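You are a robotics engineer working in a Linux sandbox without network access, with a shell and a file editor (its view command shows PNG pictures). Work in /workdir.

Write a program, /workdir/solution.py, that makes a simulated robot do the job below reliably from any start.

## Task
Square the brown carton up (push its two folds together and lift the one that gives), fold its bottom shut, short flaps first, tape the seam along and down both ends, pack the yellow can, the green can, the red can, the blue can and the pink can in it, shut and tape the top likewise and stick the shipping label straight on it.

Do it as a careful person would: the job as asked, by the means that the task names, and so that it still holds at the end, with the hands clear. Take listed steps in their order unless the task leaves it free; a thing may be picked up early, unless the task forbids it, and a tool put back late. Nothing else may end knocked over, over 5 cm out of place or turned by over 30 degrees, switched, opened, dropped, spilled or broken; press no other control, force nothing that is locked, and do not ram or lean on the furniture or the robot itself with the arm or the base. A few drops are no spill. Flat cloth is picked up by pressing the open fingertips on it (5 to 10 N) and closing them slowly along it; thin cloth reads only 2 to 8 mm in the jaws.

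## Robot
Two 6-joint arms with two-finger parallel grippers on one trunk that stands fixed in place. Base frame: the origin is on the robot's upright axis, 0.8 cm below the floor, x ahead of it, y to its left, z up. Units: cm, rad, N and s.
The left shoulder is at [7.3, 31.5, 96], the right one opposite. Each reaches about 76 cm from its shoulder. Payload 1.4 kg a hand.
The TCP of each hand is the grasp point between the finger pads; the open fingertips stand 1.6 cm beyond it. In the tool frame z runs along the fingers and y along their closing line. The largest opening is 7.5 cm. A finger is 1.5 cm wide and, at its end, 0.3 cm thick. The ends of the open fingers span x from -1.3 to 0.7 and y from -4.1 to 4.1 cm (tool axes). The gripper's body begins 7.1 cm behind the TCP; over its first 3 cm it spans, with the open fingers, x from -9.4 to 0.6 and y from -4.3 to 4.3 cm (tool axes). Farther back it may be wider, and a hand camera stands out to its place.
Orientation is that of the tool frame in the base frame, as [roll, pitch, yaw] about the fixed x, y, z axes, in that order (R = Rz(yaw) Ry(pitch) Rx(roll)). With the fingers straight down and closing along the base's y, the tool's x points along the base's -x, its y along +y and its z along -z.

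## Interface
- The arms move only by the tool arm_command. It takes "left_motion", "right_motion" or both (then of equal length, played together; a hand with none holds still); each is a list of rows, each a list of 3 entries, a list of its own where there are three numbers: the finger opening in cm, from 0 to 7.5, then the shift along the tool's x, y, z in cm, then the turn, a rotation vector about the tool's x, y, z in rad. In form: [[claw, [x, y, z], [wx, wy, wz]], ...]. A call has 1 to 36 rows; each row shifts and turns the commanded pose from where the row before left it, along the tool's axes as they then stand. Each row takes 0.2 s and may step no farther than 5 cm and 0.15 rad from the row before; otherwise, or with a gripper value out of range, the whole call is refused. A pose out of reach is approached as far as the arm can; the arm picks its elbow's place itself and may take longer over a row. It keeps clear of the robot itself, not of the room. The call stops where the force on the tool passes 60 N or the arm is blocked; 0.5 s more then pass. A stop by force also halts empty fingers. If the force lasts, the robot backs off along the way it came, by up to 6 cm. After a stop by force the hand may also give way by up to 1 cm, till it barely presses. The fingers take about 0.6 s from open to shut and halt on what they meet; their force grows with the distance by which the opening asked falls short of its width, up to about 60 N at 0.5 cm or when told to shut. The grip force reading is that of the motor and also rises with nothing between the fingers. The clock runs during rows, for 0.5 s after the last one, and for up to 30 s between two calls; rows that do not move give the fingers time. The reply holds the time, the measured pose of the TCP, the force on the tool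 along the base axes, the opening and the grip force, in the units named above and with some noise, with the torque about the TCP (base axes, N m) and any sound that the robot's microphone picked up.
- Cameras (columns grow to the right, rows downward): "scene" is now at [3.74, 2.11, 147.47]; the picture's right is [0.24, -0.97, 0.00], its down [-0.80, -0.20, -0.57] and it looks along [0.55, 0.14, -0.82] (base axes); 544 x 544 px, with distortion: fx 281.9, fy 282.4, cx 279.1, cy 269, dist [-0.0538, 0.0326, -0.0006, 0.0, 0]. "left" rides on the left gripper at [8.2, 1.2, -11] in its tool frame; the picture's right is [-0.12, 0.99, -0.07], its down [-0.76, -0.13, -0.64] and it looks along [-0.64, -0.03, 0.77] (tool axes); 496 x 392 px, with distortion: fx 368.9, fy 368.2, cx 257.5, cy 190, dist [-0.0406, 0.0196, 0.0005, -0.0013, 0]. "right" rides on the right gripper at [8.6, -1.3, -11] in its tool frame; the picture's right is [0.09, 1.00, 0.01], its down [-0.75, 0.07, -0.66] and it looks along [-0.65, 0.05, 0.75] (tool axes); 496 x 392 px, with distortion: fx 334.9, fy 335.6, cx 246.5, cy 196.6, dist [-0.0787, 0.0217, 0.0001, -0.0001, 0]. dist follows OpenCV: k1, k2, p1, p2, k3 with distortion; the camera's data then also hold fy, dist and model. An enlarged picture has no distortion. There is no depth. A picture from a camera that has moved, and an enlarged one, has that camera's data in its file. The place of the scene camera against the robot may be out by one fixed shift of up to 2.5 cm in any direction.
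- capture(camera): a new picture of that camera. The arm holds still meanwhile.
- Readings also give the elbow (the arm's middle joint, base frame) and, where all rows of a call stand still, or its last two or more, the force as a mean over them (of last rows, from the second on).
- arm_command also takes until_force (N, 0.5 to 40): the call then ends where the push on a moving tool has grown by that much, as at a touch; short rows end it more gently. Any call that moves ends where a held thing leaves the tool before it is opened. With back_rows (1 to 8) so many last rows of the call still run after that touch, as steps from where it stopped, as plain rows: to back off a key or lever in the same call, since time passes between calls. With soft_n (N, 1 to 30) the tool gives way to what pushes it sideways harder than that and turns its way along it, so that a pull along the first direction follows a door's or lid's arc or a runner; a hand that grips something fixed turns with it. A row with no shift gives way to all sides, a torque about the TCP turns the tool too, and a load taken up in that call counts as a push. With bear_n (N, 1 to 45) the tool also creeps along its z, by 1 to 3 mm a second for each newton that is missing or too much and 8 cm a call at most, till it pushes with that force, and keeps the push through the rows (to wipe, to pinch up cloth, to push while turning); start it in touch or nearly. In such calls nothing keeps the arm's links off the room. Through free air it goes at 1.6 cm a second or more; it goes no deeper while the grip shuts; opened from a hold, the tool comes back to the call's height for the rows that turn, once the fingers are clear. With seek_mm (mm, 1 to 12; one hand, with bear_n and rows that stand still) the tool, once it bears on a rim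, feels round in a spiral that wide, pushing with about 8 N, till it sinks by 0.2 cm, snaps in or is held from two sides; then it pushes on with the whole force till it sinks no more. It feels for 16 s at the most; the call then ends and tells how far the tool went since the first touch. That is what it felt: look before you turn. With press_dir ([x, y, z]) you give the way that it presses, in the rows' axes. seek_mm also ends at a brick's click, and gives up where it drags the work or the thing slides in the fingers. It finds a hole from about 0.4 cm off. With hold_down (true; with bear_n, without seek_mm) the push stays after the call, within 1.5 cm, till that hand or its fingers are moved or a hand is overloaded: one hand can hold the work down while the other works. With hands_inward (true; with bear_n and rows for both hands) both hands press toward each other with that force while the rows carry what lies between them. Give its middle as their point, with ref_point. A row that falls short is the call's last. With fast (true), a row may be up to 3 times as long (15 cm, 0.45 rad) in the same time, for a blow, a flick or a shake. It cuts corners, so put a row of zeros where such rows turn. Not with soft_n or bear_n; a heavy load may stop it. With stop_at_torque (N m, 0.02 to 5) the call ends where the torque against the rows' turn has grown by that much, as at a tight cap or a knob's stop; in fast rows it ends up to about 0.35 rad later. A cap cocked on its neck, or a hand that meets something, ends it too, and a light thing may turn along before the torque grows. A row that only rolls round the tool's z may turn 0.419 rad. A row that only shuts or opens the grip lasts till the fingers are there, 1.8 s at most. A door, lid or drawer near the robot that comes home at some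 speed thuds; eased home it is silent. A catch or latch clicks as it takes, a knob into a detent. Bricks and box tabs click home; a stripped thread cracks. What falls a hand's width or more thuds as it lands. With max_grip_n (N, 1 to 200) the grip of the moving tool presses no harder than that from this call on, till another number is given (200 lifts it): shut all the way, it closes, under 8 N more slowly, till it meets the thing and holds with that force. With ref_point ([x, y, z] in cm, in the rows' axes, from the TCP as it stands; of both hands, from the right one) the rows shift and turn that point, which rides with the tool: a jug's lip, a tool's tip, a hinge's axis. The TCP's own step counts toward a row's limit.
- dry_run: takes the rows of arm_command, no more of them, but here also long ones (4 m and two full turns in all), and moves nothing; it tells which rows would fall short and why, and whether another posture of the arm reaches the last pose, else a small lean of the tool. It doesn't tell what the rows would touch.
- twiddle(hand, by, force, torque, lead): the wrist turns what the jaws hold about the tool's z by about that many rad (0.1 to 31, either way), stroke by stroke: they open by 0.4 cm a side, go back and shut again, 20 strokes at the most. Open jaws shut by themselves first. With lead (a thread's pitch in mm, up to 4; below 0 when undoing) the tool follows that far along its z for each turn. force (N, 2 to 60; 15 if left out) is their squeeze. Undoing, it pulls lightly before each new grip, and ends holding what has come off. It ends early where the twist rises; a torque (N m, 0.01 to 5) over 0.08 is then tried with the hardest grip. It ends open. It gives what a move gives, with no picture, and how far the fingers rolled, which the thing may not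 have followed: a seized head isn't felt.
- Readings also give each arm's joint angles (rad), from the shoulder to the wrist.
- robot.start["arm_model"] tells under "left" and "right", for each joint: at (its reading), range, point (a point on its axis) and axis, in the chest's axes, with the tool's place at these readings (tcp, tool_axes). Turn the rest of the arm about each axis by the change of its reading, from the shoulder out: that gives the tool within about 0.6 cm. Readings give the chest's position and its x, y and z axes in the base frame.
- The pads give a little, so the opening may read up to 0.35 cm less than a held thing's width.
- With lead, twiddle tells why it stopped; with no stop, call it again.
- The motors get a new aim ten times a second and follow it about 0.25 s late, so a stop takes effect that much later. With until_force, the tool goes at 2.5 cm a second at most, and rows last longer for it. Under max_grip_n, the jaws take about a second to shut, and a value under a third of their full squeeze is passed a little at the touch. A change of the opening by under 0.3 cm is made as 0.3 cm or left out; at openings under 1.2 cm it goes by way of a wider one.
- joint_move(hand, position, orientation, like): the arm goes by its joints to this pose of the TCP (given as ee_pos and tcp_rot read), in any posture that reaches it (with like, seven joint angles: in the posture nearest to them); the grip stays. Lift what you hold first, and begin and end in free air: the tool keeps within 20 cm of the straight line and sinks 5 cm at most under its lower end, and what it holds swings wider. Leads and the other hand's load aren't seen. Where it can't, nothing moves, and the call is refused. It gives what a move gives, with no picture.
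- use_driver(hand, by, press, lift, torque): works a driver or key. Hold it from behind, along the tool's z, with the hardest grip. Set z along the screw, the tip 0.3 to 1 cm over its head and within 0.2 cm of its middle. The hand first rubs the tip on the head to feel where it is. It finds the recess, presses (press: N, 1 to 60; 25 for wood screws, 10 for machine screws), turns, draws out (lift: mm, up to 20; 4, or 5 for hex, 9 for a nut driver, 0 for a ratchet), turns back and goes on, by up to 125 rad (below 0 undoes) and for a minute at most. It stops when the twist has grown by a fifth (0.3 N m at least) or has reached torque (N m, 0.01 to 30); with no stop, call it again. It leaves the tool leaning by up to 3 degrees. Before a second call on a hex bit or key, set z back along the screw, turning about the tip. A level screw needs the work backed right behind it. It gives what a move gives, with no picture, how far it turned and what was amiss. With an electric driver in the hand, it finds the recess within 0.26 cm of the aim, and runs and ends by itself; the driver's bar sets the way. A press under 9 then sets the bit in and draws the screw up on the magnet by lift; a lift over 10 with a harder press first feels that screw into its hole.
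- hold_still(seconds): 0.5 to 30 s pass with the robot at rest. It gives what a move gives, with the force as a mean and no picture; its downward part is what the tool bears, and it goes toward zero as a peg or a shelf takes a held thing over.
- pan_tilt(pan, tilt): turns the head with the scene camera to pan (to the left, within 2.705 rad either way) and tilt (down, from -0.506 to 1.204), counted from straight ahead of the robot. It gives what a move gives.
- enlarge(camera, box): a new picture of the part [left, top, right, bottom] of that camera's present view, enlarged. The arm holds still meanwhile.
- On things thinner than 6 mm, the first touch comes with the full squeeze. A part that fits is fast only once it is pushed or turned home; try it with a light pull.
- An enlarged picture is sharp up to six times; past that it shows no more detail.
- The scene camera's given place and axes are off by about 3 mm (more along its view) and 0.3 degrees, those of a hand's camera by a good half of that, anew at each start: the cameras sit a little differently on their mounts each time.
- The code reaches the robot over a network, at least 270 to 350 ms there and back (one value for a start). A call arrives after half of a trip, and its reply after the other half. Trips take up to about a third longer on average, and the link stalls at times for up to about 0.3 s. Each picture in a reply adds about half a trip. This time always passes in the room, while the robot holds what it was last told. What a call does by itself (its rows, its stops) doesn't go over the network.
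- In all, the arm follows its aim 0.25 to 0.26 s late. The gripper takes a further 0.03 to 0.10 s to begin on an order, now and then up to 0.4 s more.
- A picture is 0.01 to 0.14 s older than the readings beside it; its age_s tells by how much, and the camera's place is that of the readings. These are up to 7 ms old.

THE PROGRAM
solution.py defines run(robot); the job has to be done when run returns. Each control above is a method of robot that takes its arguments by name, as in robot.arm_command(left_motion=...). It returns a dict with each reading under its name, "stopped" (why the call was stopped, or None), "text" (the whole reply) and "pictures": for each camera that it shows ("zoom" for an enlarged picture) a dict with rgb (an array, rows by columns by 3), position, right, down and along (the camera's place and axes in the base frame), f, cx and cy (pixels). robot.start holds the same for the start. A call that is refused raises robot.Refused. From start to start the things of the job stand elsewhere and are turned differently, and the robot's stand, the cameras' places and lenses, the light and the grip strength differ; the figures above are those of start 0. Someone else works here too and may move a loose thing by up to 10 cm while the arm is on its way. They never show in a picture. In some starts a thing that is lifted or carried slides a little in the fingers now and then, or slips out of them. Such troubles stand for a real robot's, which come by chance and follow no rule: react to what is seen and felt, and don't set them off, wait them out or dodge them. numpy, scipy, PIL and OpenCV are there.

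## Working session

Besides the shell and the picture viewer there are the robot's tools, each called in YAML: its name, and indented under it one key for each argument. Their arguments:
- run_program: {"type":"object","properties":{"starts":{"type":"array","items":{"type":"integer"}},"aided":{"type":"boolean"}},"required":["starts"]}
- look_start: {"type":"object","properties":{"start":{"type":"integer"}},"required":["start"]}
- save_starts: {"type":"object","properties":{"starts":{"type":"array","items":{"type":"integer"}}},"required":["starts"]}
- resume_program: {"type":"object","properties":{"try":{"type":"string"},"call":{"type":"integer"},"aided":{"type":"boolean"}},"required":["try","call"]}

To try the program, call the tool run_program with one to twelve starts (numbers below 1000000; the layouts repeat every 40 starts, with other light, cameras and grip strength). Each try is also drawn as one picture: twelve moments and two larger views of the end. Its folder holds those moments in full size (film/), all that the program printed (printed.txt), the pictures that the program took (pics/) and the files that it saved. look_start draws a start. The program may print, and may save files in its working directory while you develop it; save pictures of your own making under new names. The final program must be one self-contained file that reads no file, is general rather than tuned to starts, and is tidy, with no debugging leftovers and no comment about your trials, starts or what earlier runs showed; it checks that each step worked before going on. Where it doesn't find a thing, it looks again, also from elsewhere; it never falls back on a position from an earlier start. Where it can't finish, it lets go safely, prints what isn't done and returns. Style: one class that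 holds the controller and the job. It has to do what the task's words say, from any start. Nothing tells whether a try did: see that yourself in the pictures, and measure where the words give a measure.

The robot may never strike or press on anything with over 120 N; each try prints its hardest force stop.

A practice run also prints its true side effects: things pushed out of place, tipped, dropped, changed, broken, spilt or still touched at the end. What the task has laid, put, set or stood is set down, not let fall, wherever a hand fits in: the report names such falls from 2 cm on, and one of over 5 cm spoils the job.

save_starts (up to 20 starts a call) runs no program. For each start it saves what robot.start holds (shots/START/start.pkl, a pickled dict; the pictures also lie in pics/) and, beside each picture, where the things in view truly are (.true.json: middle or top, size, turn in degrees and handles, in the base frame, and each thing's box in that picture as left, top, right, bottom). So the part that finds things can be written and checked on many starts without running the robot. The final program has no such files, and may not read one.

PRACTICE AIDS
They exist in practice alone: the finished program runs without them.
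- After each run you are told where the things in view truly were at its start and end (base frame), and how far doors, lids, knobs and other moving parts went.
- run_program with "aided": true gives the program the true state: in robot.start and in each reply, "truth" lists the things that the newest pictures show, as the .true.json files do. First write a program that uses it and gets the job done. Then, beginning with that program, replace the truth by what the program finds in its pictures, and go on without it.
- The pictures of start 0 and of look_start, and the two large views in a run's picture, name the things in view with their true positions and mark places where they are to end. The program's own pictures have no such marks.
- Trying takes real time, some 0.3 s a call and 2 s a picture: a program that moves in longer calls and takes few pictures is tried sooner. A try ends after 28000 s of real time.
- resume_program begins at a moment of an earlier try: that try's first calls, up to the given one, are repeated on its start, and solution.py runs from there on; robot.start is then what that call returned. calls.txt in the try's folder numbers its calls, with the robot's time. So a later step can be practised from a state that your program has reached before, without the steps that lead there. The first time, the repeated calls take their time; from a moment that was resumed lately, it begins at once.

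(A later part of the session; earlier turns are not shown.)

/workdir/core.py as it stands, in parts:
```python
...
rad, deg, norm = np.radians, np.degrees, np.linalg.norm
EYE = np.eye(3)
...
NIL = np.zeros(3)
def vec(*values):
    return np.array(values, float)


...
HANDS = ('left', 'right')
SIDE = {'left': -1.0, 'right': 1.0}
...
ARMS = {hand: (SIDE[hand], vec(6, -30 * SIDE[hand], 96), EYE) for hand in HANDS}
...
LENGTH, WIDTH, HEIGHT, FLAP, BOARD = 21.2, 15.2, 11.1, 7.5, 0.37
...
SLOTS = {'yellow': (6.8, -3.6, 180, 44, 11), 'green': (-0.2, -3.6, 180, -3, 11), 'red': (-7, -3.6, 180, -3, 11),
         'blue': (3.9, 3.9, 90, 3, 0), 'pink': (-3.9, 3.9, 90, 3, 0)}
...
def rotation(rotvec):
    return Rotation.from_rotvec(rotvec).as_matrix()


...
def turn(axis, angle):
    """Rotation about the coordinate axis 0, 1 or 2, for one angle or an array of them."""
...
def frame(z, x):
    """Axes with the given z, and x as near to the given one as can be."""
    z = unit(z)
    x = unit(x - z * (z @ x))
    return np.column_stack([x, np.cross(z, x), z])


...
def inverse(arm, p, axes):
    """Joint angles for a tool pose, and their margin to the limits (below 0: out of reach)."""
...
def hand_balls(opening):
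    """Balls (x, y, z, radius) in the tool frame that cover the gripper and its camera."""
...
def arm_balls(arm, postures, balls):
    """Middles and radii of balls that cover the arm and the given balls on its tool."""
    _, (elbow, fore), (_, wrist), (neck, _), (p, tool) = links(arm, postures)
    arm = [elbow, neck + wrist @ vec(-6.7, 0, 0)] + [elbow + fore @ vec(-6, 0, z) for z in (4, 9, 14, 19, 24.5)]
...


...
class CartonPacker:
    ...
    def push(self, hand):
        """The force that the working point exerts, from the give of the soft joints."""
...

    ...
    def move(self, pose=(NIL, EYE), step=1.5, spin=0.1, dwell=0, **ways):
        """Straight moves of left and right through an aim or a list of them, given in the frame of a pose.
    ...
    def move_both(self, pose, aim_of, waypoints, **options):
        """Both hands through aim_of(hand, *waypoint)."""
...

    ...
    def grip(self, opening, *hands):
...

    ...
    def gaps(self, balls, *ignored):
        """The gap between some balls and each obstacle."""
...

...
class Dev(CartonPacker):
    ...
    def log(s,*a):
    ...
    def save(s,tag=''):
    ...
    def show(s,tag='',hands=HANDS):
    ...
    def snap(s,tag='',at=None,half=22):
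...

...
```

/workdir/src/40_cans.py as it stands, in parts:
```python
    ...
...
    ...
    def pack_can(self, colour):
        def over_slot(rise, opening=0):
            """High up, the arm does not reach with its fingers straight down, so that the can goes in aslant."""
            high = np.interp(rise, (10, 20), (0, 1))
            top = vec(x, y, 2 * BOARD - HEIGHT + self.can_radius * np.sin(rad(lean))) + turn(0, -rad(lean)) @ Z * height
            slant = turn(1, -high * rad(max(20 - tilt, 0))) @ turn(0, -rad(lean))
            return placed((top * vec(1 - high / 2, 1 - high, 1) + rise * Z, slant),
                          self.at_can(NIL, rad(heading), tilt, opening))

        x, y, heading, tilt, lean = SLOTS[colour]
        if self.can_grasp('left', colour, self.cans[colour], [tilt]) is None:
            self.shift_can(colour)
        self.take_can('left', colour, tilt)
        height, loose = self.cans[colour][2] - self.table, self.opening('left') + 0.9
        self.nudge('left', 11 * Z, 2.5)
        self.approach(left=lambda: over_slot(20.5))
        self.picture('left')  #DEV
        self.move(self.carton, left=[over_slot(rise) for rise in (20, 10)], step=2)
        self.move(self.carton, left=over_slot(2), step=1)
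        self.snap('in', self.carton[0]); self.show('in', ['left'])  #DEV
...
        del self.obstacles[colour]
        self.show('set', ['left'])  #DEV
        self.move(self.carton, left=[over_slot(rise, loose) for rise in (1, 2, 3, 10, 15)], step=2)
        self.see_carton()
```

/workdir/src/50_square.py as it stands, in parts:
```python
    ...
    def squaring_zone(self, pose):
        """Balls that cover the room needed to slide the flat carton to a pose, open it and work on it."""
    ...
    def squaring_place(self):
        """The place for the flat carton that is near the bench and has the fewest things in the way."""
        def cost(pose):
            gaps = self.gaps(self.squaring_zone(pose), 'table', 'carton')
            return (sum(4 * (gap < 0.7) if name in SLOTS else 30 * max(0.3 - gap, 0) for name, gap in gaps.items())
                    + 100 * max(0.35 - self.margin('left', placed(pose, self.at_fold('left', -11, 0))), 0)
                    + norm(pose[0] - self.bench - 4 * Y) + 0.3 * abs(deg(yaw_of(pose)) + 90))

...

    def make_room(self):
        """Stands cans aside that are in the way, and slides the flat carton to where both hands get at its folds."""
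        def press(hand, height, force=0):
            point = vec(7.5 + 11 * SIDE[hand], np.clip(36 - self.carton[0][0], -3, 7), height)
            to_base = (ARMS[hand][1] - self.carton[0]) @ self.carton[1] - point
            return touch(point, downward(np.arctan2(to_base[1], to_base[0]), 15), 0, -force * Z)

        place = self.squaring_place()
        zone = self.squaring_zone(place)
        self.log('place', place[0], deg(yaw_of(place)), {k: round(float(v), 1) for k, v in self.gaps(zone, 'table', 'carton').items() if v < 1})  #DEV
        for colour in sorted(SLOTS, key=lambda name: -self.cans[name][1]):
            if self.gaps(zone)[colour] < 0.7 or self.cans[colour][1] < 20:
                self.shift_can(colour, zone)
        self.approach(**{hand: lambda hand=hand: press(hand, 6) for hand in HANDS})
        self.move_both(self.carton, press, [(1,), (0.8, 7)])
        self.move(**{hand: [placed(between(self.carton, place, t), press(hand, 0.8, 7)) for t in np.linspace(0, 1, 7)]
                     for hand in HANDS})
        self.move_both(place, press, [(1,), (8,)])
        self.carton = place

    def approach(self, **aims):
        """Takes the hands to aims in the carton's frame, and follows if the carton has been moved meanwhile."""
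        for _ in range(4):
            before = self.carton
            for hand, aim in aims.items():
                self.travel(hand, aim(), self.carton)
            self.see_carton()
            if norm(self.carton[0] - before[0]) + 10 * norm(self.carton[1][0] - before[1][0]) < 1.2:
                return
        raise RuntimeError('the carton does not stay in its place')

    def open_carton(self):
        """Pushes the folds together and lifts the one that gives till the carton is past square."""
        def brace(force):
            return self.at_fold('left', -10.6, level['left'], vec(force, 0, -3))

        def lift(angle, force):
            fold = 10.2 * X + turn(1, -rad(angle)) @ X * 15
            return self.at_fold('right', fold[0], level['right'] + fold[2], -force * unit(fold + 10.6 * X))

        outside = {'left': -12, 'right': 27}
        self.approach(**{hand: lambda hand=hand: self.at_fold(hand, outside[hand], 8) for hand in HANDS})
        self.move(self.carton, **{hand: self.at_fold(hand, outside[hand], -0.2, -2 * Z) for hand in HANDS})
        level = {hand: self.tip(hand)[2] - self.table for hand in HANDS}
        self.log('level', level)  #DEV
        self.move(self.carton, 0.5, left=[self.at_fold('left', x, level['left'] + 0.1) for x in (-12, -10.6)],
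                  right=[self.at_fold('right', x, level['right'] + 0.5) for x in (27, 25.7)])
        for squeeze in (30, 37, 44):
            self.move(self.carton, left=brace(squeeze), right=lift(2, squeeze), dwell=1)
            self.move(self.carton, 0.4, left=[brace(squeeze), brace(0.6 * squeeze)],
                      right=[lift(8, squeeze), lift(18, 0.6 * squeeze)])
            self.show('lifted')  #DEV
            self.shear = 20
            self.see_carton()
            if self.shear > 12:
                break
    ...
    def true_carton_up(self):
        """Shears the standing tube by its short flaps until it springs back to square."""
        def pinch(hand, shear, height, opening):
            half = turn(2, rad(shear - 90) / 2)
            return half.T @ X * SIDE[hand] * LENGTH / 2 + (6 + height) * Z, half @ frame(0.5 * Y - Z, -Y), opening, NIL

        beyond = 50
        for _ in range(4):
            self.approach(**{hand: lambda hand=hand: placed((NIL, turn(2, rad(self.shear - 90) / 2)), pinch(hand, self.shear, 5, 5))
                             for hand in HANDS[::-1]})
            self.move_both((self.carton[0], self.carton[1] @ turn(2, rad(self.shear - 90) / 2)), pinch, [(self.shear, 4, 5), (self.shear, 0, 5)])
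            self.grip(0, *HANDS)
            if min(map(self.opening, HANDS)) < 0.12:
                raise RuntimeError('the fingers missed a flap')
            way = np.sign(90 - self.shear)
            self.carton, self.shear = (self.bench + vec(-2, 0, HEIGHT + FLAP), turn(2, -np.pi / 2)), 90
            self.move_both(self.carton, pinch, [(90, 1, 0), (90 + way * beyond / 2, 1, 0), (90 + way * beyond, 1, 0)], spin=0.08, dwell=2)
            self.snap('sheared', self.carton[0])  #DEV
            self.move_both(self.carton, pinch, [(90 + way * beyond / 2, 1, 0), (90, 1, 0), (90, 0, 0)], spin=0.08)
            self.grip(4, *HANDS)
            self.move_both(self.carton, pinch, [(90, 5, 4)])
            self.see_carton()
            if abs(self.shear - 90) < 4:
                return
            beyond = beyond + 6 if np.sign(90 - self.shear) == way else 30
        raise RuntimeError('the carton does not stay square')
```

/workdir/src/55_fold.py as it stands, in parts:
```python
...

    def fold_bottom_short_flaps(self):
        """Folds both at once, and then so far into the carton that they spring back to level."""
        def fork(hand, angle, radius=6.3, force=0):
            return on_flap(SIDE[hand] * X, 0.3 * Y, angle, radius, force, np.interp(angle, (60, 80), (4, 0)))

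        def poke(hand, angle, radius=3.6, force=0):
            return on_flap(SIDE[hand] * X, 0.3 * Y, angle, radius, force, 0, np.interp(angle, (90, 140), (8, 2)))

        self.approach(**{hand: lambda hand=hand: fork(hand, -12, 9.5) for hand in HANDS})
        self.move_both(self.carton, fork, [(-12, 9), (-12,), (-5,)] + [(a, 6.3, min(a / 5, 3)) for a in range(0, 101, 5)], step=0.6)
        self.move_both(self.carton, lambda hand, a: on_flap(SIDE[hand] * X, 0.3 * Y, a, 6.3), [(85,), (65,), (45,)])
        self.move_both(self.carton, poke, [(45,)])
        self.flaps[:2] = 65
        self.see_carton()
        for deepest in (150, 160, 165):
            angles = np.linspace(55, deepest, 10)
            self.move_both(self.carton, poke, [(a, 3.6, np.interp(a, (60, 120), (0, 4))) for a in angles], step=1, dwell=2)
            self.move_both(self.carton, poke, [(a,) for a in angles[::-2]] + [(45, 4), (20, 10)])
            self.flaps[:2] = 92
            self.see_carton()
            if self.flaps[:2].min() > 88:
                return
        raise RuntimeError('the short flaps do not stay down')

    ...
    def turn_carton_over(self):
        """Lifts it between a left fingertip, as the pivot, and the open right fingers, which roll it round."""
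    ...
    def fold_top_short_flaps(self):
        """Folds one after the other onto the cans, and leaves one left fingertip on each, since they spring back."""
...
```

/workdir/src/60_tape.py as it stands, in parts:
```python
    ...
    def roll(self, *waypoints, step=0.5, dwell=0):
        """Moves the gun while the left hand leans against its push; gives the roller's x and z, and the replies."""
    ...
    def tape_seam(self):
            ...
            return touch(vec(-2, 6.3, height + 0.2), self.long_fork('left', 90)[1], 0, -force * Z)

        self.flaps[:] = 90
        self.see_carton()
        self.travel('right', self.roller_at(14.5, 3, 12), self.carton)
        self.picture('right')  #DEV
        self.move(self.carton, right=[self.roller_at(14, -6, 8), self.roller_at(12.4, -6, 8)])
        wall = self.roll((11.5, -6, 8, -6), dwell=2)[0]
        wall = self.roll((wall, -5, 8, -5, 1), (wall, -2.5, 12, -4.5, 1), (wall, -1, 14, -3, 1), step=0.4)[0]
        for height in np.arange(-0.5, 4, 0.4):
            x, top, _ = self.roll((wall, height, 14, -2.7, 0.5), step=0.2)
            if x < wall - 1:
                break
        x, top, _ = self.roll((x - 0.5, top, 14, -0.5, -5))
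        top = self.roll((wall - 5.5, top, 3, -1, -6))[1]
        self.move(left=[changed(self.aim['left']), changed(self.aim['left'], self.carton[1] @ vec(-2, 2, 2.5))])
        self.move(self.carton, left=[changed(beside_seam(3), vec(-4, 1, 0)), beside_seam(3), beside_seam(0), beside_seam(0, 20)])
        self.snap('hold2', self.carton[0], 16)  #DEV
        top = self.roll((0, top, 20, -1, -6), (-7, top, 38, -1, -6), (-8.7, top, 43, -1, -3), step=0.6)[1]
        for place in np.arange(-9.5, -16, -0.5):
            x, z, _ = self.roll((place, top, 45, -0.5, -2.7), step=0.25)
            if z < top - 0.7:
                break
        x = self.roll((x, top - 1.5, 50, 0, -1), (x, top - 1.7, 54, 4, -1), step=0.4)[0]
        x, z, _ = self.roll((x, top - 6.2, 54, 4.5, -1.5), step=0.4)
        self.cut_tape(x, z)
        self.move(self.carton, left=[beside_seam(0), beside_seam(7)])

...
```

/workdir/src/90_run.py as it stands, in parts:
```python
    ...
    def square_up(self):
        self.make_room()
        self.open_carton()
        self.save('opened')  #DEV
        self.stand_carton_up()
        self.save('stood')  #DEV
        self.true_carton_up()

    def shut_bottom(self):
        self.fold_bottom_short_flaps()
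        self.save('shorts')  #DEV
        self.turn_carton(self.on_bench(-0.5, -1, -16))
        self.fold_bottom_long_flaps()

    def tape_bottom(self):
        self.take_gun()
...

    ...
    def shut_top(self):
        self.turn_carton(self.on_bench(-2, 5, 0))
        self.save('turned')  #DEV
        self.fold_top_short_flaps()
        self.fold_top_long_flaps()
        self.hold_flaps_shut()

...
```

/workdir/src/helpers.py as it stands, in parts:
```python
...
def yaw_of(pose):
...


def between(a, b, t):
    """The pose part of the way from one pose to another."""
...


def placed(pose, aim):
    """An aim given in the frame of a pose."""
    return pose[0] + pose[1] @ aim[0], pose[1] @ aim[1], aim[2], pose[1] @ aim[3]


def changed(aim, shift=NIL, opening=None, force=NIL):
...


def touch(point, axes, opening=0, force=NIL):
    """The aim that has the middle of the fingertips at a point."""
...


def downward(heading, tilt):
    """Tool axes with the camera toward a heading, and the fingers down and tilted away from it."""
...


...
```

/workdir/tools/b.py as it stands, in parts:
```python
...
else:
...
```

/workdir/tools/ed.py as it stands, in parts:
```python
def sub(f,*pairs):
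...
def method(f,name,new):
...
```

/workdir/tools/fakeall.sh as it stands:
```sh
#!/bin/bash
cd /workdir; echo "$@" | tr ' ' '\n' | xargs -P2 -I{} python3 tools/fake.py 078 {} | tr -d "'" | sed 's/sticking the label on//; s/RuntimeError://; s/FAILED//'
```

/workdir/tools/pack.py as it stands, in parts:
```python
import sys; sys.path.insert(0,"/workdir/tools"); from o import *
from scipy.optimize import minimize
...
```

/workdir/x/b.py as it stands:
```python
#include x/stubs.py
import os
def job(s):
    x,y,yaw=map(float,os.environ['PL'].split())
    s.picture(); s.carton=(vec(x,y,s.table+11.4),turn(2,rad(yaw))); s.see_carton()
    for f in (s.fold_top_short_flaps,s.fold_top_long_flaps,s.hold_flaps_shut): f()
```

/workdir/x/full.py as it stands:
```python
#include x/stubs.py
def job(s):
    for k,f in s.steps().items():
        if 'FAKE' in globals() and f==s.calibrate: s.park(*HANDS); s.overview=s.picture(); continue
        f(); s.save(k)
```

View /tmp/m.jpg

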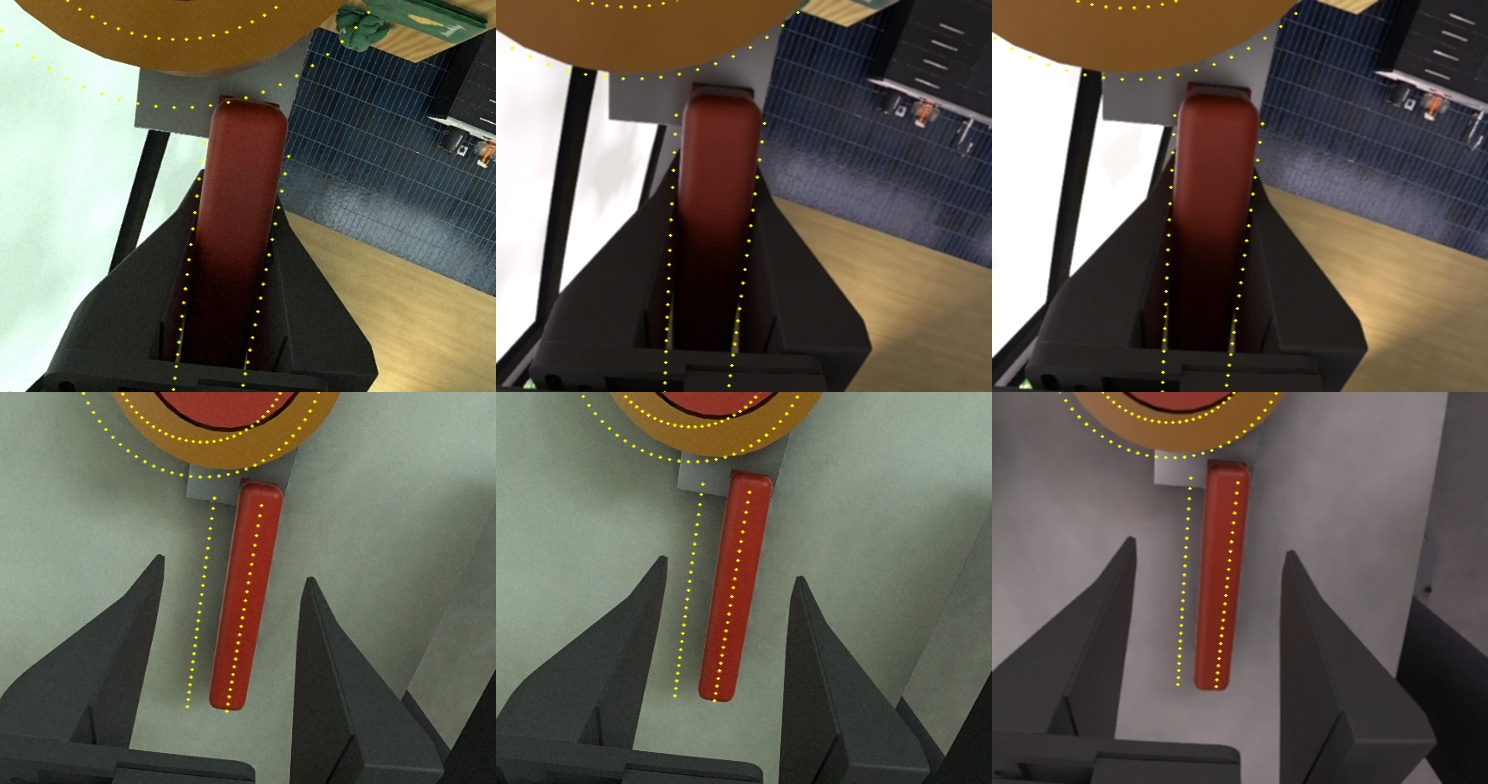

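```bash
cd /workdir; cat tools/ed.py
cat > /tmp/e.py <<'E'
import sys; sys.path.insert(0,'/workdir/tools'); from ed import *
method('50_square.py','make_room','''    def make_room(self):
        """Stands cans aside that are in the way, and slides the flat carton to where both hands get at its folds."""
        for _ in range(4):
            place = self.squaring_place()
            zone = self.squaring_zone(place)
            self.log('place', place[0], deg(yaw_of(place)), {k: round(float(v), 1) for k, v in self.gaps(zone, 'table', 'carton').items() if v < 2})  #DEV
            for colour in sorted(SLOTS, key=lambda name: -self.cans[name][1]):
                if self.gaps(zone)[colour] < 1 or self.cans[colour][1] < 20 and self.cans[colour][0] < 60:
                    self.shift_can(colour, zone)
            self.slide_flat_carton(place)
            room = min(self.gaps(self.squaring_zone(self.carton), 'table', 'carton').values())
            self.log('room', room, apart(self.carton, place))  #DEV
            if apart(self.carton, place) < (3.5 if room > 0.2 else 1):
                return
        raise RuntimeError('the flat carton does not slide')

    def slide_flat_carton(self, place):
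        def press(hand, height, force=0):
            point = vec(7.5 + 13 * SIDE[hand], np.clip(36 - start[0][0], -4.5, 7), height)
            to_base = (ARMS[hand][1] - start[0]) @ start[1] - point
            return touch(point, downward(np.arctan2(to_base[1], to_base[0]), 3), 0, -force * Z)

        start = self.carton
        self.approach(**{hand: lambda hand=hand: press(hand, 6) for hand in HANDS})
        self.move_both(self.carton, press, [(1,), (0.8, 7)])
        self.show('pressed')  #DEV
        self.move(**{hand: [placed(between(self.carton, place, t), press(hand, 0.8, 7)) for t in np.linspace(0, 1, 7)]
                     for hand in HANDS})
        self.show('slid')  #DEV
        self.move(**{hand: changed(self.aim[hand], force=self.push(hand) * (X + Y) - 7 * Z) for hand in HANDS})
        self.show('pushed')  #DEV
        self.move_both(place, press, [(1,), (8,)])
        self.carton = place
        self.see_carton()
''')
sub('50_square.py',"4 * (gap < 0.7) if name in SLOTS else 30 * max(0.3 - gap, 0)","4 * (gap < 1) if name in SLOTS else 5 * max(2 - gap, 0) ** 2",
"norm(self.carton[0] - before[0]) + 10 * norm(self.carton[1][0] - before[1][0]) < 1.2","apart(self.carton, before) < 1.2",
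"        self.log('level', level)  #DEV\n","        self.log('level', level)  #DEV\n        if max(level.values()) > 1.2:\n            raise RuntimeError('a hand does not get down to its fold')\n",
"beyond = 50","beyond = 53")
sub('helpers.py',"def placed(",'''def apart(a, b):
    """How far two poses are from each other; a turn counts as it moves a point 10 cm out."""
    return norm(a[0] - b[0]) + 10 * norm(a[1][:, 0] - b[1][:, 0])


def placed(''')
sub('55_fold.py',"    def fold_bottom_short_flaps(self):",'''    def splay_long_flaps(self):
        """Bends both a little outward, so that the short flaps pass between them."""
        def pinch(hand, height, opening, angle=0):
            out, ahead = -SIDE[hand] * Y, np.sign((self.carton[0] - ARMS[hand][1]) @ self.carton[1][:, 0]) * X
            flap = (out * WIDTH / 2, rotation(np.cross(Z, out) * rad(angle)))
            return placed(flap, (height * Z - 4.5 * ahead, frame(0.6 * ahead - Z, -ahead), opening, NIL))

        self.approach(**{hand: lambda hand=hand: pinch(hand, 11, 4.5) for hand in HANDS})
        self.move_both(self.carton, pinch, [(10, 4.5), (6, 4.5)])
        self.grip(0, *HANDS)
        self.move_both(self.carton, pinch, [(6, 0, 15), (6, 0, 4)], spin=0.06)
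        self.grip(3, *HANDS)
        self.move_both(self.carton, pinch, [(11, 3, 3)])
        self.flaps[2:] = -3

    def fold_bottom_short_flaps(self):''',
"(a, 6.3, min(a / 5, 3)) for a in range(0, 101, 5)","(a, 6.3, min(a / 3, 3.5)) for a in range(0, 101, 5)",
"""        self.see_carton()
        for deepest in""","""        self.see_carton()
        if self.flaps[:2].min() < 30:
            raise RuntimeError('a short flap does not fold')
        for deepest in""")
sub('90_run.py',"        self.fold_bottom_short_flaps()\n","        self.splay_long_flaps()\n        self.fold_bottom_short_flaps()\n",
"        self.fold_top_short_flaps()\n","        self.splay_long_flaps()\n        self.fold_top_short_flaps()\n        self.save('shorts')  #DEV\n",
"        self.make_room()\n","        self.make_room()\n        self.save('room')  #DEV\n")
sub('60_tape.py','''        wall = self.roll((wall, -5, 8, -5, 1), (wall, -2.5, 12, -4.5, 1), (wall, -1, 14, -3, 1), step=0.4)[0]
        for height in np.arange(-0.5, 4, 0.4):
            x, top, _ = self.roll((wall, height, 14, -2.7, 0.5), step=0.2)
            if x < wall - 1:
                break
        x, top, _ = self.roll((x - 0.5, top, 14, -0.5, -5))
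''','''        x = wall = self.roll((wall, -5, 8, -5, 1), (wall, -1.5, 14, -4.5, 1), step=0.4)[0]
        for height in np.arange(-1.1, 4, 0.35):
            x, top, _ = self.roll((wall, height, 14, -4.5 if x > wall - 0.3 else -2.5, 0.7), step=0.2)
            if x < wall - 1:
                break
        top = self.roll((wall - 1.2, top + 0.1, 14))[1]
        self.roll((wall - 1.2, top - 0.1, 14, 0, -5.5))
''',"(-7, top, 38, -1, -6), (-8.7, top, 43, -1, -3), step=0.6)[1]\n        for place in np.arange(-9.5, -16, -0.5):\n            x, z, _ = self.roll((place, top, 45, -0.5, -2.7), step=0.25)",
"(-7, top, 38, -1, -6), (-9.5, top, 43, -1, -4.5), step=0.6)[1]\n        for place in np.arange(-10.2, -16, -0.5):\n            x, z, _ = self.roll((place, top, 45, -0.5, np.interp(place, (-11.7, -10.7), (-2.7, -4))), step=0.25)")
E
python3 /tmp/e.py; cat > x/t.py <<'E'
#include x/stubs.py
def job(s):
    s.square_up(); s.save('square'); s.shut_bottom(); s.save('shut'); s.tape_bottom(); s.save('taped'); s.turn_carton_over()
E
python3 tools/b.py x/full.py; V="splay_long_flaps" tools/fakeall.sh 13 | cut -c1-200 | head -30; cat src/40_cans.py
```

```text
def sub(f,*pairs):
    f='/workdir/'+(f if '/' in f else 'src/'+f); t=open(f).read()
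    for a,b in zip(pairs[::2],pairs[1::2]):
        assert a in t,(f,a); t=t.replace(a,b)
    open(f,'w').write(t)
def method(f,name,new):
    import re
    f='/workdir/src/'+f; t=open(f).read(); m=re.search(r'(    @staticmethod\n)?    def '+name+r'\(.*?(?=\n    (def |@|# ---)|\Z)',t,re.S)
    open(f,'w').write(t[:m.start()]+new.strip('\n')+('\n' if new else '')+t[m.end()+(not new):])
   splay_long_flaps self.approach(**{hand: lambda hand=hand: pinch(hand, 11, 4.5 lean -17.0 [] 19
   splay_long_flaps self.move_both(self.carton, pinch, [(6, 0, 15), (6, 0, 4)],  lean -19.0 [] 13
   splay_long_flaps self.move_both(self.carton, pinch, [(11, 3, 3)]) lean -19.0 [] 5
   splay_long_flaps self.approach(**{hand: lambda hand=hand: pinch(hand, 11, 4.5 hands -2.52 [1. 1.] 15
   splay_long_flaps self.move_both(self.carton, pinch, [(10, 4.5), (6, 4.5)]) hands -2.52 [1. 1.] 4
   splay_long_flaps self.grip(0, *HANDS) hands -2.43 [1. 1.] 3
13 {splay_long_flaps:lean: -19.0, splay_long_flaps:hands: -2.52} []  t 813.5

    # ------------------------------------------------------------------ cans

    def note_can(self, colour, top):
        half = vec(self.can_radius, self.can_radius, (top[2] - self.table) / 2)
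        self.cans[colour], self.obstacles[colour] = top, (top - half[2] * Z, EYE, half)

    @staticmethod
    def at_can(top, heading, tilt, opening=7.5):
        """The aim with the finger pads just below the shoulder of an upright can."""
        axes = downward(heading, tilt)
        return top - (2.1 + tilt / 50) * Z - axes[:, 2], axes, opening, NIL

    def can_grasp(self, hand, colour, top, tilts, lift=12):
        """The best tilt and aim for a can with its top at a point, or None."""
        choice = []
        for tilt in tilts:
            for heading in rad(np.arange(0, 360, 10)):
                aim = self.at_can(top, heading, tilt)
                margin = self.margin(hand, aim, changed(aim, lift * Z))
                if margin > 0.1:
                    gap = min(self.gaps(self.balls_at(hand, aim), colour).values())
                    choice += [(min(gap, 1.5) + 3 * min(margin, 0.5) - abs(tilt - 15) / 40, tilt, aim)] * int(gap > -0.3)
        return max(choice, key=lambda entry: entry[0])[1:] if choice else None

    def take_can(self, hand, colour, tilt):
        """Grips a can and gives the aim in which it was gripped."""
        for _ in range(4):
            top = self.cans[colour]
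            grasp = self.can_grasp(hand, colour, top, [tilt]) or self.can_grasp(hand, colour, top, [tilt], 0)
            if grasp is None:
                raise RuntimeError(f'the {colour} can is out of reach')
            self.travel(hand, changed(grasp[1], 7 * Z))
            self.see_can(colour, hand)
            if norm(self.cans[colour] - top) < 1.5:
                aim = changed(grasp[1], self.cans[colour] - top)
                self.move(**{hand: [changed(aim, 4 * Z), aim]})
                self.grip(0, hand)
                self.show('gripped', [hand])  #DEV
                if abs(self.opening(hand) - 2 * self.can_radius) < 0.8:
                    axis = (np.linspace(self.cans[colour], vec(*self.cans[colour][:2], self.table), 5) - aim[0]) @ aim[1]
                    self.held[hand] = {'tip': axis[4], 'top': axis[0], 'weight': 2, 'middle': axis[2],
                                       'balls': np.c_[axis[1:4], [self.can_radius + 0.4] * 3]}
                    del self.obstacles[colour]
                    return aim
                self.grip(7.5, hand)
                self.nudge(hand, 7 * Z)
        raise RuntimeError(f'the {colour} can could not be gripped')

    def set_can_down(self, hand, colour, aim, opening):
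        self.move(step=0.8, **{hand: [changed(aim, 1.2 * Z, 0), changed(aim, -0.1 * Z, 0, -2 * Z)]})
        self.note_can(colour, aim[0] + aim[1] @ self.held[hand]['top'])
        self.held[hand] = None
        self.move(dwell=3, **{hand: changed(aim, opening=opening)})

    def shift_can(self, colour, zone=None):
        """Stands a can on a free spot outside a zone of balls, where it can be gripped for packing."""
        top = self.cans[colour]
        spots = np.array([(x, y, top[2]) for x in range(22, 64, 2) for y in range(22, 70, 2)])
        spots = spots[[self.inside_table(spot) > 6 for spot in spots]]
        boxes = [box for name, box in self.obstacles.items() if name not in (colour, 'table')]
        ways = np.linspace(top, spots, 25) * vec(1, 1, 0) + (self.table + 2.5) * Z
        room = np.min([box_gap(ways, box) for box in boxes], axis=0) - self.can_radius
        free = room.min(0) > np.minimum(room[0], 1) - 0.1
        cost = (norm(spots - top, axis=1) + 25 * ~free + 10 * np.maximum(4.5 - room[-1], 0)
                + 2 * np.maximum(norm((spots - ARMS['left'][1])[:, :2], axis=1) - 44, 0))
        allowed = room[-1] > 2
        if zone:
            for depth in (0, 4, 8):
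                allowed &= (norm(spots[:, None] - depth * Z - zone[0], axis=-1) - zone[1]).min(1) > self.can_radius + 2.5
        for hand, for_good in product(HANDS, (True, False)):
            tilts = [tilt for tilt in (0, 15, 30, 45, 55, 63) if self.can_grasp(hand, colour, top, [tilt], 3)]
            for i in sorted(np.flatnonzero(allowed), key=cost.__getitem__):
                grasp = self.can_grasp(hand, colour, top, [tilt for tilt in tilts if self.can_grasp(hand, colour, spots[i], [tilt], 3)], 3)
                if grasp and (self.can_grasp('left', colour, spots[i], [SLOTS[colour][3]]) if for_good else zone):
                    return self.carry_can(hand, colour, grasp[0], spots[i], free[i])
        raise RuntimeError(f'there is no free spot for the {colour} can')

    def carry_can(self, hand, colour, tilt, spot, way_free):
        """Takes a can to a spot, just above the table where the way is free."""
        top = self.cans[colour]
        start, end = self.take_can(hand, colour, tilt), self.can_grasp(hand, colour, spot, [tilt], 3)[1]
        postures = np.linspace(*(inverse(self.arm[hand], *aim[:2])[0] for aim in (start, end)), 9)
        way = [(start[0] + (end[0] - start[0]) * k / 8 + 1.8 * Z, downward(yaw_of(forward(self.arm[hand], q)), tilt), 0, NIL)
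               for k, q in enumerate(postures)]
        if way_free and norm(self.cans[colour] - top) < 1 and self.margin(hand, *way) > 0.05 \
                and min(self.gaps(self.balls_at(hand, start, *way)).values()) > -0.3:
            self.move(step=2.5, **{hand: way})
        else:
            self.nudge(hand, 11 * Z)
            self.travel(hand, changed(end, 11 * Z, 0))
        self.set_can_down(hand, colour, end, 7.5)
        self.nudge(hand, 7 * Z)
        if hand == 'right':
            self.park(hand)

    def pack_can(self, colour):
        def over_slot(rise, opening=0):
            """High up, the arm does not reach with its fingers straight down, so that the can goes in aslant."""
            high = np.interp(rise, (10, 20), (0, 1))
            top = vec(x, y, 2 * BOARD - HEIGHT + self.can_radius * np.sin(rad(lean))) + turn(0, -rad(lean)) @ Z * height
            slant = turn(1, -high * rad(max(20 - tilt, 0))) @ turn(0, -rad(lean))
            return placed((top * vec(1 - high / 2, 1 - high, 1) + rise * Z, slant),
                          self.at_can(NIL, rad(heading), tilt, opening))

        x, y, heading, tilt, lean = SLOTS[colour]
        if self.can_grasp('left', colour, self.cans[colour], [tilt]) is None:
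            self.shift_can(colour)
        self.take_can('left', colour, tilt)
        height, loose = self.cans[colour][2] - self.table, self.opening('left') + 0.9
        self.nudge('left', 11 * Z, 2.5)
        self.approach(left=lambda: over_slot(20.5))
        self.picture('left')  #DEV
        self.move(self.carton, left=[over_slot(rise) for rise in (20, 10)], step=2)
        self.move(self.carton, left=over_slot(2), step=1)
        self.snap('in', self.carton[0]); self.show('in', ['left'])  #DEV
        self.set_can_down('left', colour, placed(self.carton, over_slot(0)), loose)
        del self.obstacles[colour]
        self.show('set', ['left'])  #DEV
        self.move(self.carton, left=[over_slot(rise, loose) for rise in (1, 2, 3, 10, 15)], step=2)
        self.see_carton()
```

```bash
cd /workdir; cat > /tmp/a.py <<'E'
import sys; sys.path.insert(0,"/workdir/tools"); from o import *
def ev(pose,spec):
    out=[]; B={}
    for h,(side,x,lean,cam) in spec.items():
        o=side*Y; aims=[placed(pose,placed((o*WIDTH/2,rotation(np.cross(Z,o)*rad(a))),(z*Z+x*X,frame(lean*X-Z,cam*X),w,NIL))) for z,w,a in ((10.5,4,0),(6,4,0),(6,0,13))]
        out.append([round(float(inverse(ARMS[h],*a[:2])[1]),2) for a in aims]); B[h]=[arm_balls(ARMS[h],inverse(ARMS[h],*a[:2])[0][None],hand_balls(a[2])) for a in aims]
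    g=min((norm(l[0][0][:,None]-r[0][0],axis=-1)-l[1][:,None]-r[1]).min() for l,r in zip(B['left'],B['right']))
    print(spec,out,round(g,1))
for bx in (39,41.5):
  P=(vec(bx,0,93),turn(2,rad(-90)))
  for x,l in ((7,1),(7,1.3)):
    ev(P,{'left':(1,-x,l,-1),'right':(-1,x,-l,1)}); ev(P,{'left':(1,-x,l,1),'right':(-1,x,-l,1)})
P=(vec(39,5,85.4),EYE)
for x,l in ((4.5,.6),(0,.6),(0,1),(-4,1),(0,.4)): ev(P,{'left':(1,-x,l,-1),'right':(-1,-x,l,-1)})
E
python3 /tmp/a.py; grep -n "hands" tools/fake.py | cut -c1-250
```

```text
{'left': (1, -7, 1, -1), 'right': (-1, 7, -1, 1)} [[0.23, 0.44, -0.08], [0.56, 0.74, 0.9]] 14.4
{'left': (1, -7, 1, 1), 'right': (-1, 7, -1, 1)} [[0.21, 0.21, 0.2], [0.56, 0.74, 0.9]] 15.1
{'left': (1, -7, 1.3, -1), 'right': (-1, 7, -1.3, 1)} [[0.37, 0.56, 0.13], [0.68, 0.74, 0.81]] 14.8
{'left': (1, -7, 1.3, 1), 'right': (-1, 7, -1.3, 1)} [[0.21, 0.21, 0.22], [0.68, 0.74, 0.81]] 15.0
{'left': (1, -7, 1, -1), 'right': (-1, 7, -1, 1)} [[0.09, 0.35, -0.2], [0.53, 0.7, 0.95]] 14.4
{'left': (1, -7, 1, 1), 'right': (-1, 7, -1, 1)} [[0.23, 0.23, 0.08], [0.53, 0.7, 0.95]] 15.1
{'left': (1, -7, 1.3, -1), 'right': (-1, 7, -1.3, 1)} [[0.25, 0.47, -0.15], [0.64, 0.73, 0.85]] 14.8
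{'left': (1, -7, 1.3, 1), 'right': (-1, 7, -1.3, 1)} [[0.22, 0.22, 0.23], [0.64, 0.73, 0.85]] 15.0
{'left': (1, -4.5, 0.6, -1), 'right': (-1, -4.5, 0.6, -1)} [[0.79, 0.94, 0.78], [0.67, 0.84, 1.01]] -2.4
{'left': (1, 0, 0.6, -1), 'right': (-1, 0, 0.6, -1)} [[0.81, 0.98, 0.93], [0.67, 0.84, 1.09]] -1.6
{'left': (1, 0, 1, -1), 'right': (-1, 0, 1, -1)} [[0.96, 0.83, 0.69], [0.98, 0.98, 0.93]] -1.4
{'left': (1, 4, 1, -1), 'right': (-1, 4, 1, -1)} [[1.08, 0.95, 0.82], [1.0, 1.02, 1.05]] -0.6
{'left': (1, 0, 0.4, -1), 'right': (-1, 0, 0.4, -1)} [[0.61, 0.79, 0.94], [0.48, 0.65, 0.9]] -1.5
38:            for k,v,lim in (('lean',-round(D.leant),-22 if 'gun' in st.name else -9),('hands',out[:,0].min(),-0.6 if 'bottom_long' in st.name else 0.2),('body',out[:,1].min(),0.3),('mL',out[:,2].min(),0.03),('mR',out[:,3].min(),0.03),*[(n,min((box
39:                if v<lim and st.name in os.environ.get('V','').split(): print('  ',st.name,open('/workdir/solution.py').readlines()[st.lineno-1].strip()[:60],k,round(float(v),2),out[out[:,0].argmin(),4:] if k=='hands' else [(i%2,i//2,int(g.argmin(
```

```bash
cd /workdir; cat > /tmp/e.py <<'E'
import sys; sys.path.insert(0,'/workdir/tools'); from ed import *
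method('55_fold.py','splay_long_flaps','''    def splay_long_flaps(self, rock=0):
        """Bends both a little outward, so that the short flaps pass between them.

        For want of reach, the empty carton may be rocked toward the robot meanwhile.
        """
        def pinch(hand, height, opening, angle=4):
            out, ahead = -SIDE[hand] * Y, np.sign((self.carton[0] - ARMS[hand][1]) @ self.carton[1][:, 0]) * X
            place, lean = (2, 0.4) if hand == 'left' and not rock else (-6, 1.1)
            flap, fingers = (rotation(np.cross(Z, out) * rad(a)) for a in (angle * (opening < 4), angle))
            return out * WIDTH / 2 + flap @ Z * height + place * ahead, fingers @ frame(lean * ahead - Z, -ahead), opening, NIL

        self.approach(**{hand: lambda hand=hand: pinch(hand, 10.5, 4.5, 0) for hand in HANDS[::-1]})
        self.move_both(self.carton, pinch, [(9.5, 4.5, 0), (6, 4.5, 0)])
        self.grip(0, *HANDS)
        (p, axes), edge = self.carton, vec(0, -WIDTH / 2, -HEIGHT - FLAP)
        rocked = axes @ turn(0, rad(rock))
        self.move_both((p + (axes - rocked) @ edge, rocked), pinch, [(6, 0, 14)], spin=0.06, dwell=1)
        self.snap('splayed', p)  #DEV
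        self.move_both(self.carton, pinch, [(6, 0, 3)], spin=0.06)
        self.grip(3, *HANDS)
        self.move_both(self.carton, pinch, [(10.5, 3, 1)])
        self.flaps[2:] = -3
''')
sub('55_fold.py',"opening, angle=4):","opening, angle=0):","""            flap, fingers = (rotation(np.cross(Z, out) * rad(a)) for a in (angle * (opening < 4), angle))
            return out * WIDTH / 2 + flap @ Z * height + place * ahead, fingers @ frame(lean * ahead - Z, -ahead), opening, NIL
""","""            flap = out * WIDTH / 2, rotation(np.cross(Z, out) * rad(angle))
            return placed(flap, (height * Z + place * ahead, frame(lean * ahead - Z, -ahead), opening, NIL))
""","10.5, 4.5, 0)","10.5, 4.5)","[(9.5, 4.5, 0), (6, 4.5, 0)]","[(9.5, 4.5), (6, 4.5)]")
sub('90_run.py',"self.splay_long_flaps()\n        self.fold_bottom","self.splay_long_flaps(rock=8)\n        self.fold_bottom")
E
python3 /tmp/e.py; python3 tools/b.py x/full.py; V="splay_long_flaps" tools/fakeall.sh 13 | cut -c1-200 | head -30;  BX=2.5 tools/fakeall.sh 1 3 4 5 6 8 9 10 20 7 | cut -c1-200
```

```text
13 {} []  t 812.8
3 {grip_gun:mR: 0.03} []  t 841.85
1 {} []  t 823.45
4 {} []  t 814.55
5 {} []  t 825.0
6 {} []  t 859.35
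8 {fold_bottom_long_flaps:hands: -0.67} []  t 824.3
9 {} []  t 850.9
10 {open_carton:lean: -16.0, fold_top_long_flaps:hands: 0.15} []  t 845.35
20 {turn_carton_over:feeder: -0.27} []  t 875.35
7 {open_carton:gun handle: -1.45, grip_gun:lean: -23.0, grip_gun:mR: 0.03, hold_flaps_shut:hands: -0.89, put_gun_down:lean: -23.0, turn_carton_over:gun roll: -0.66} []  t 854.65
```

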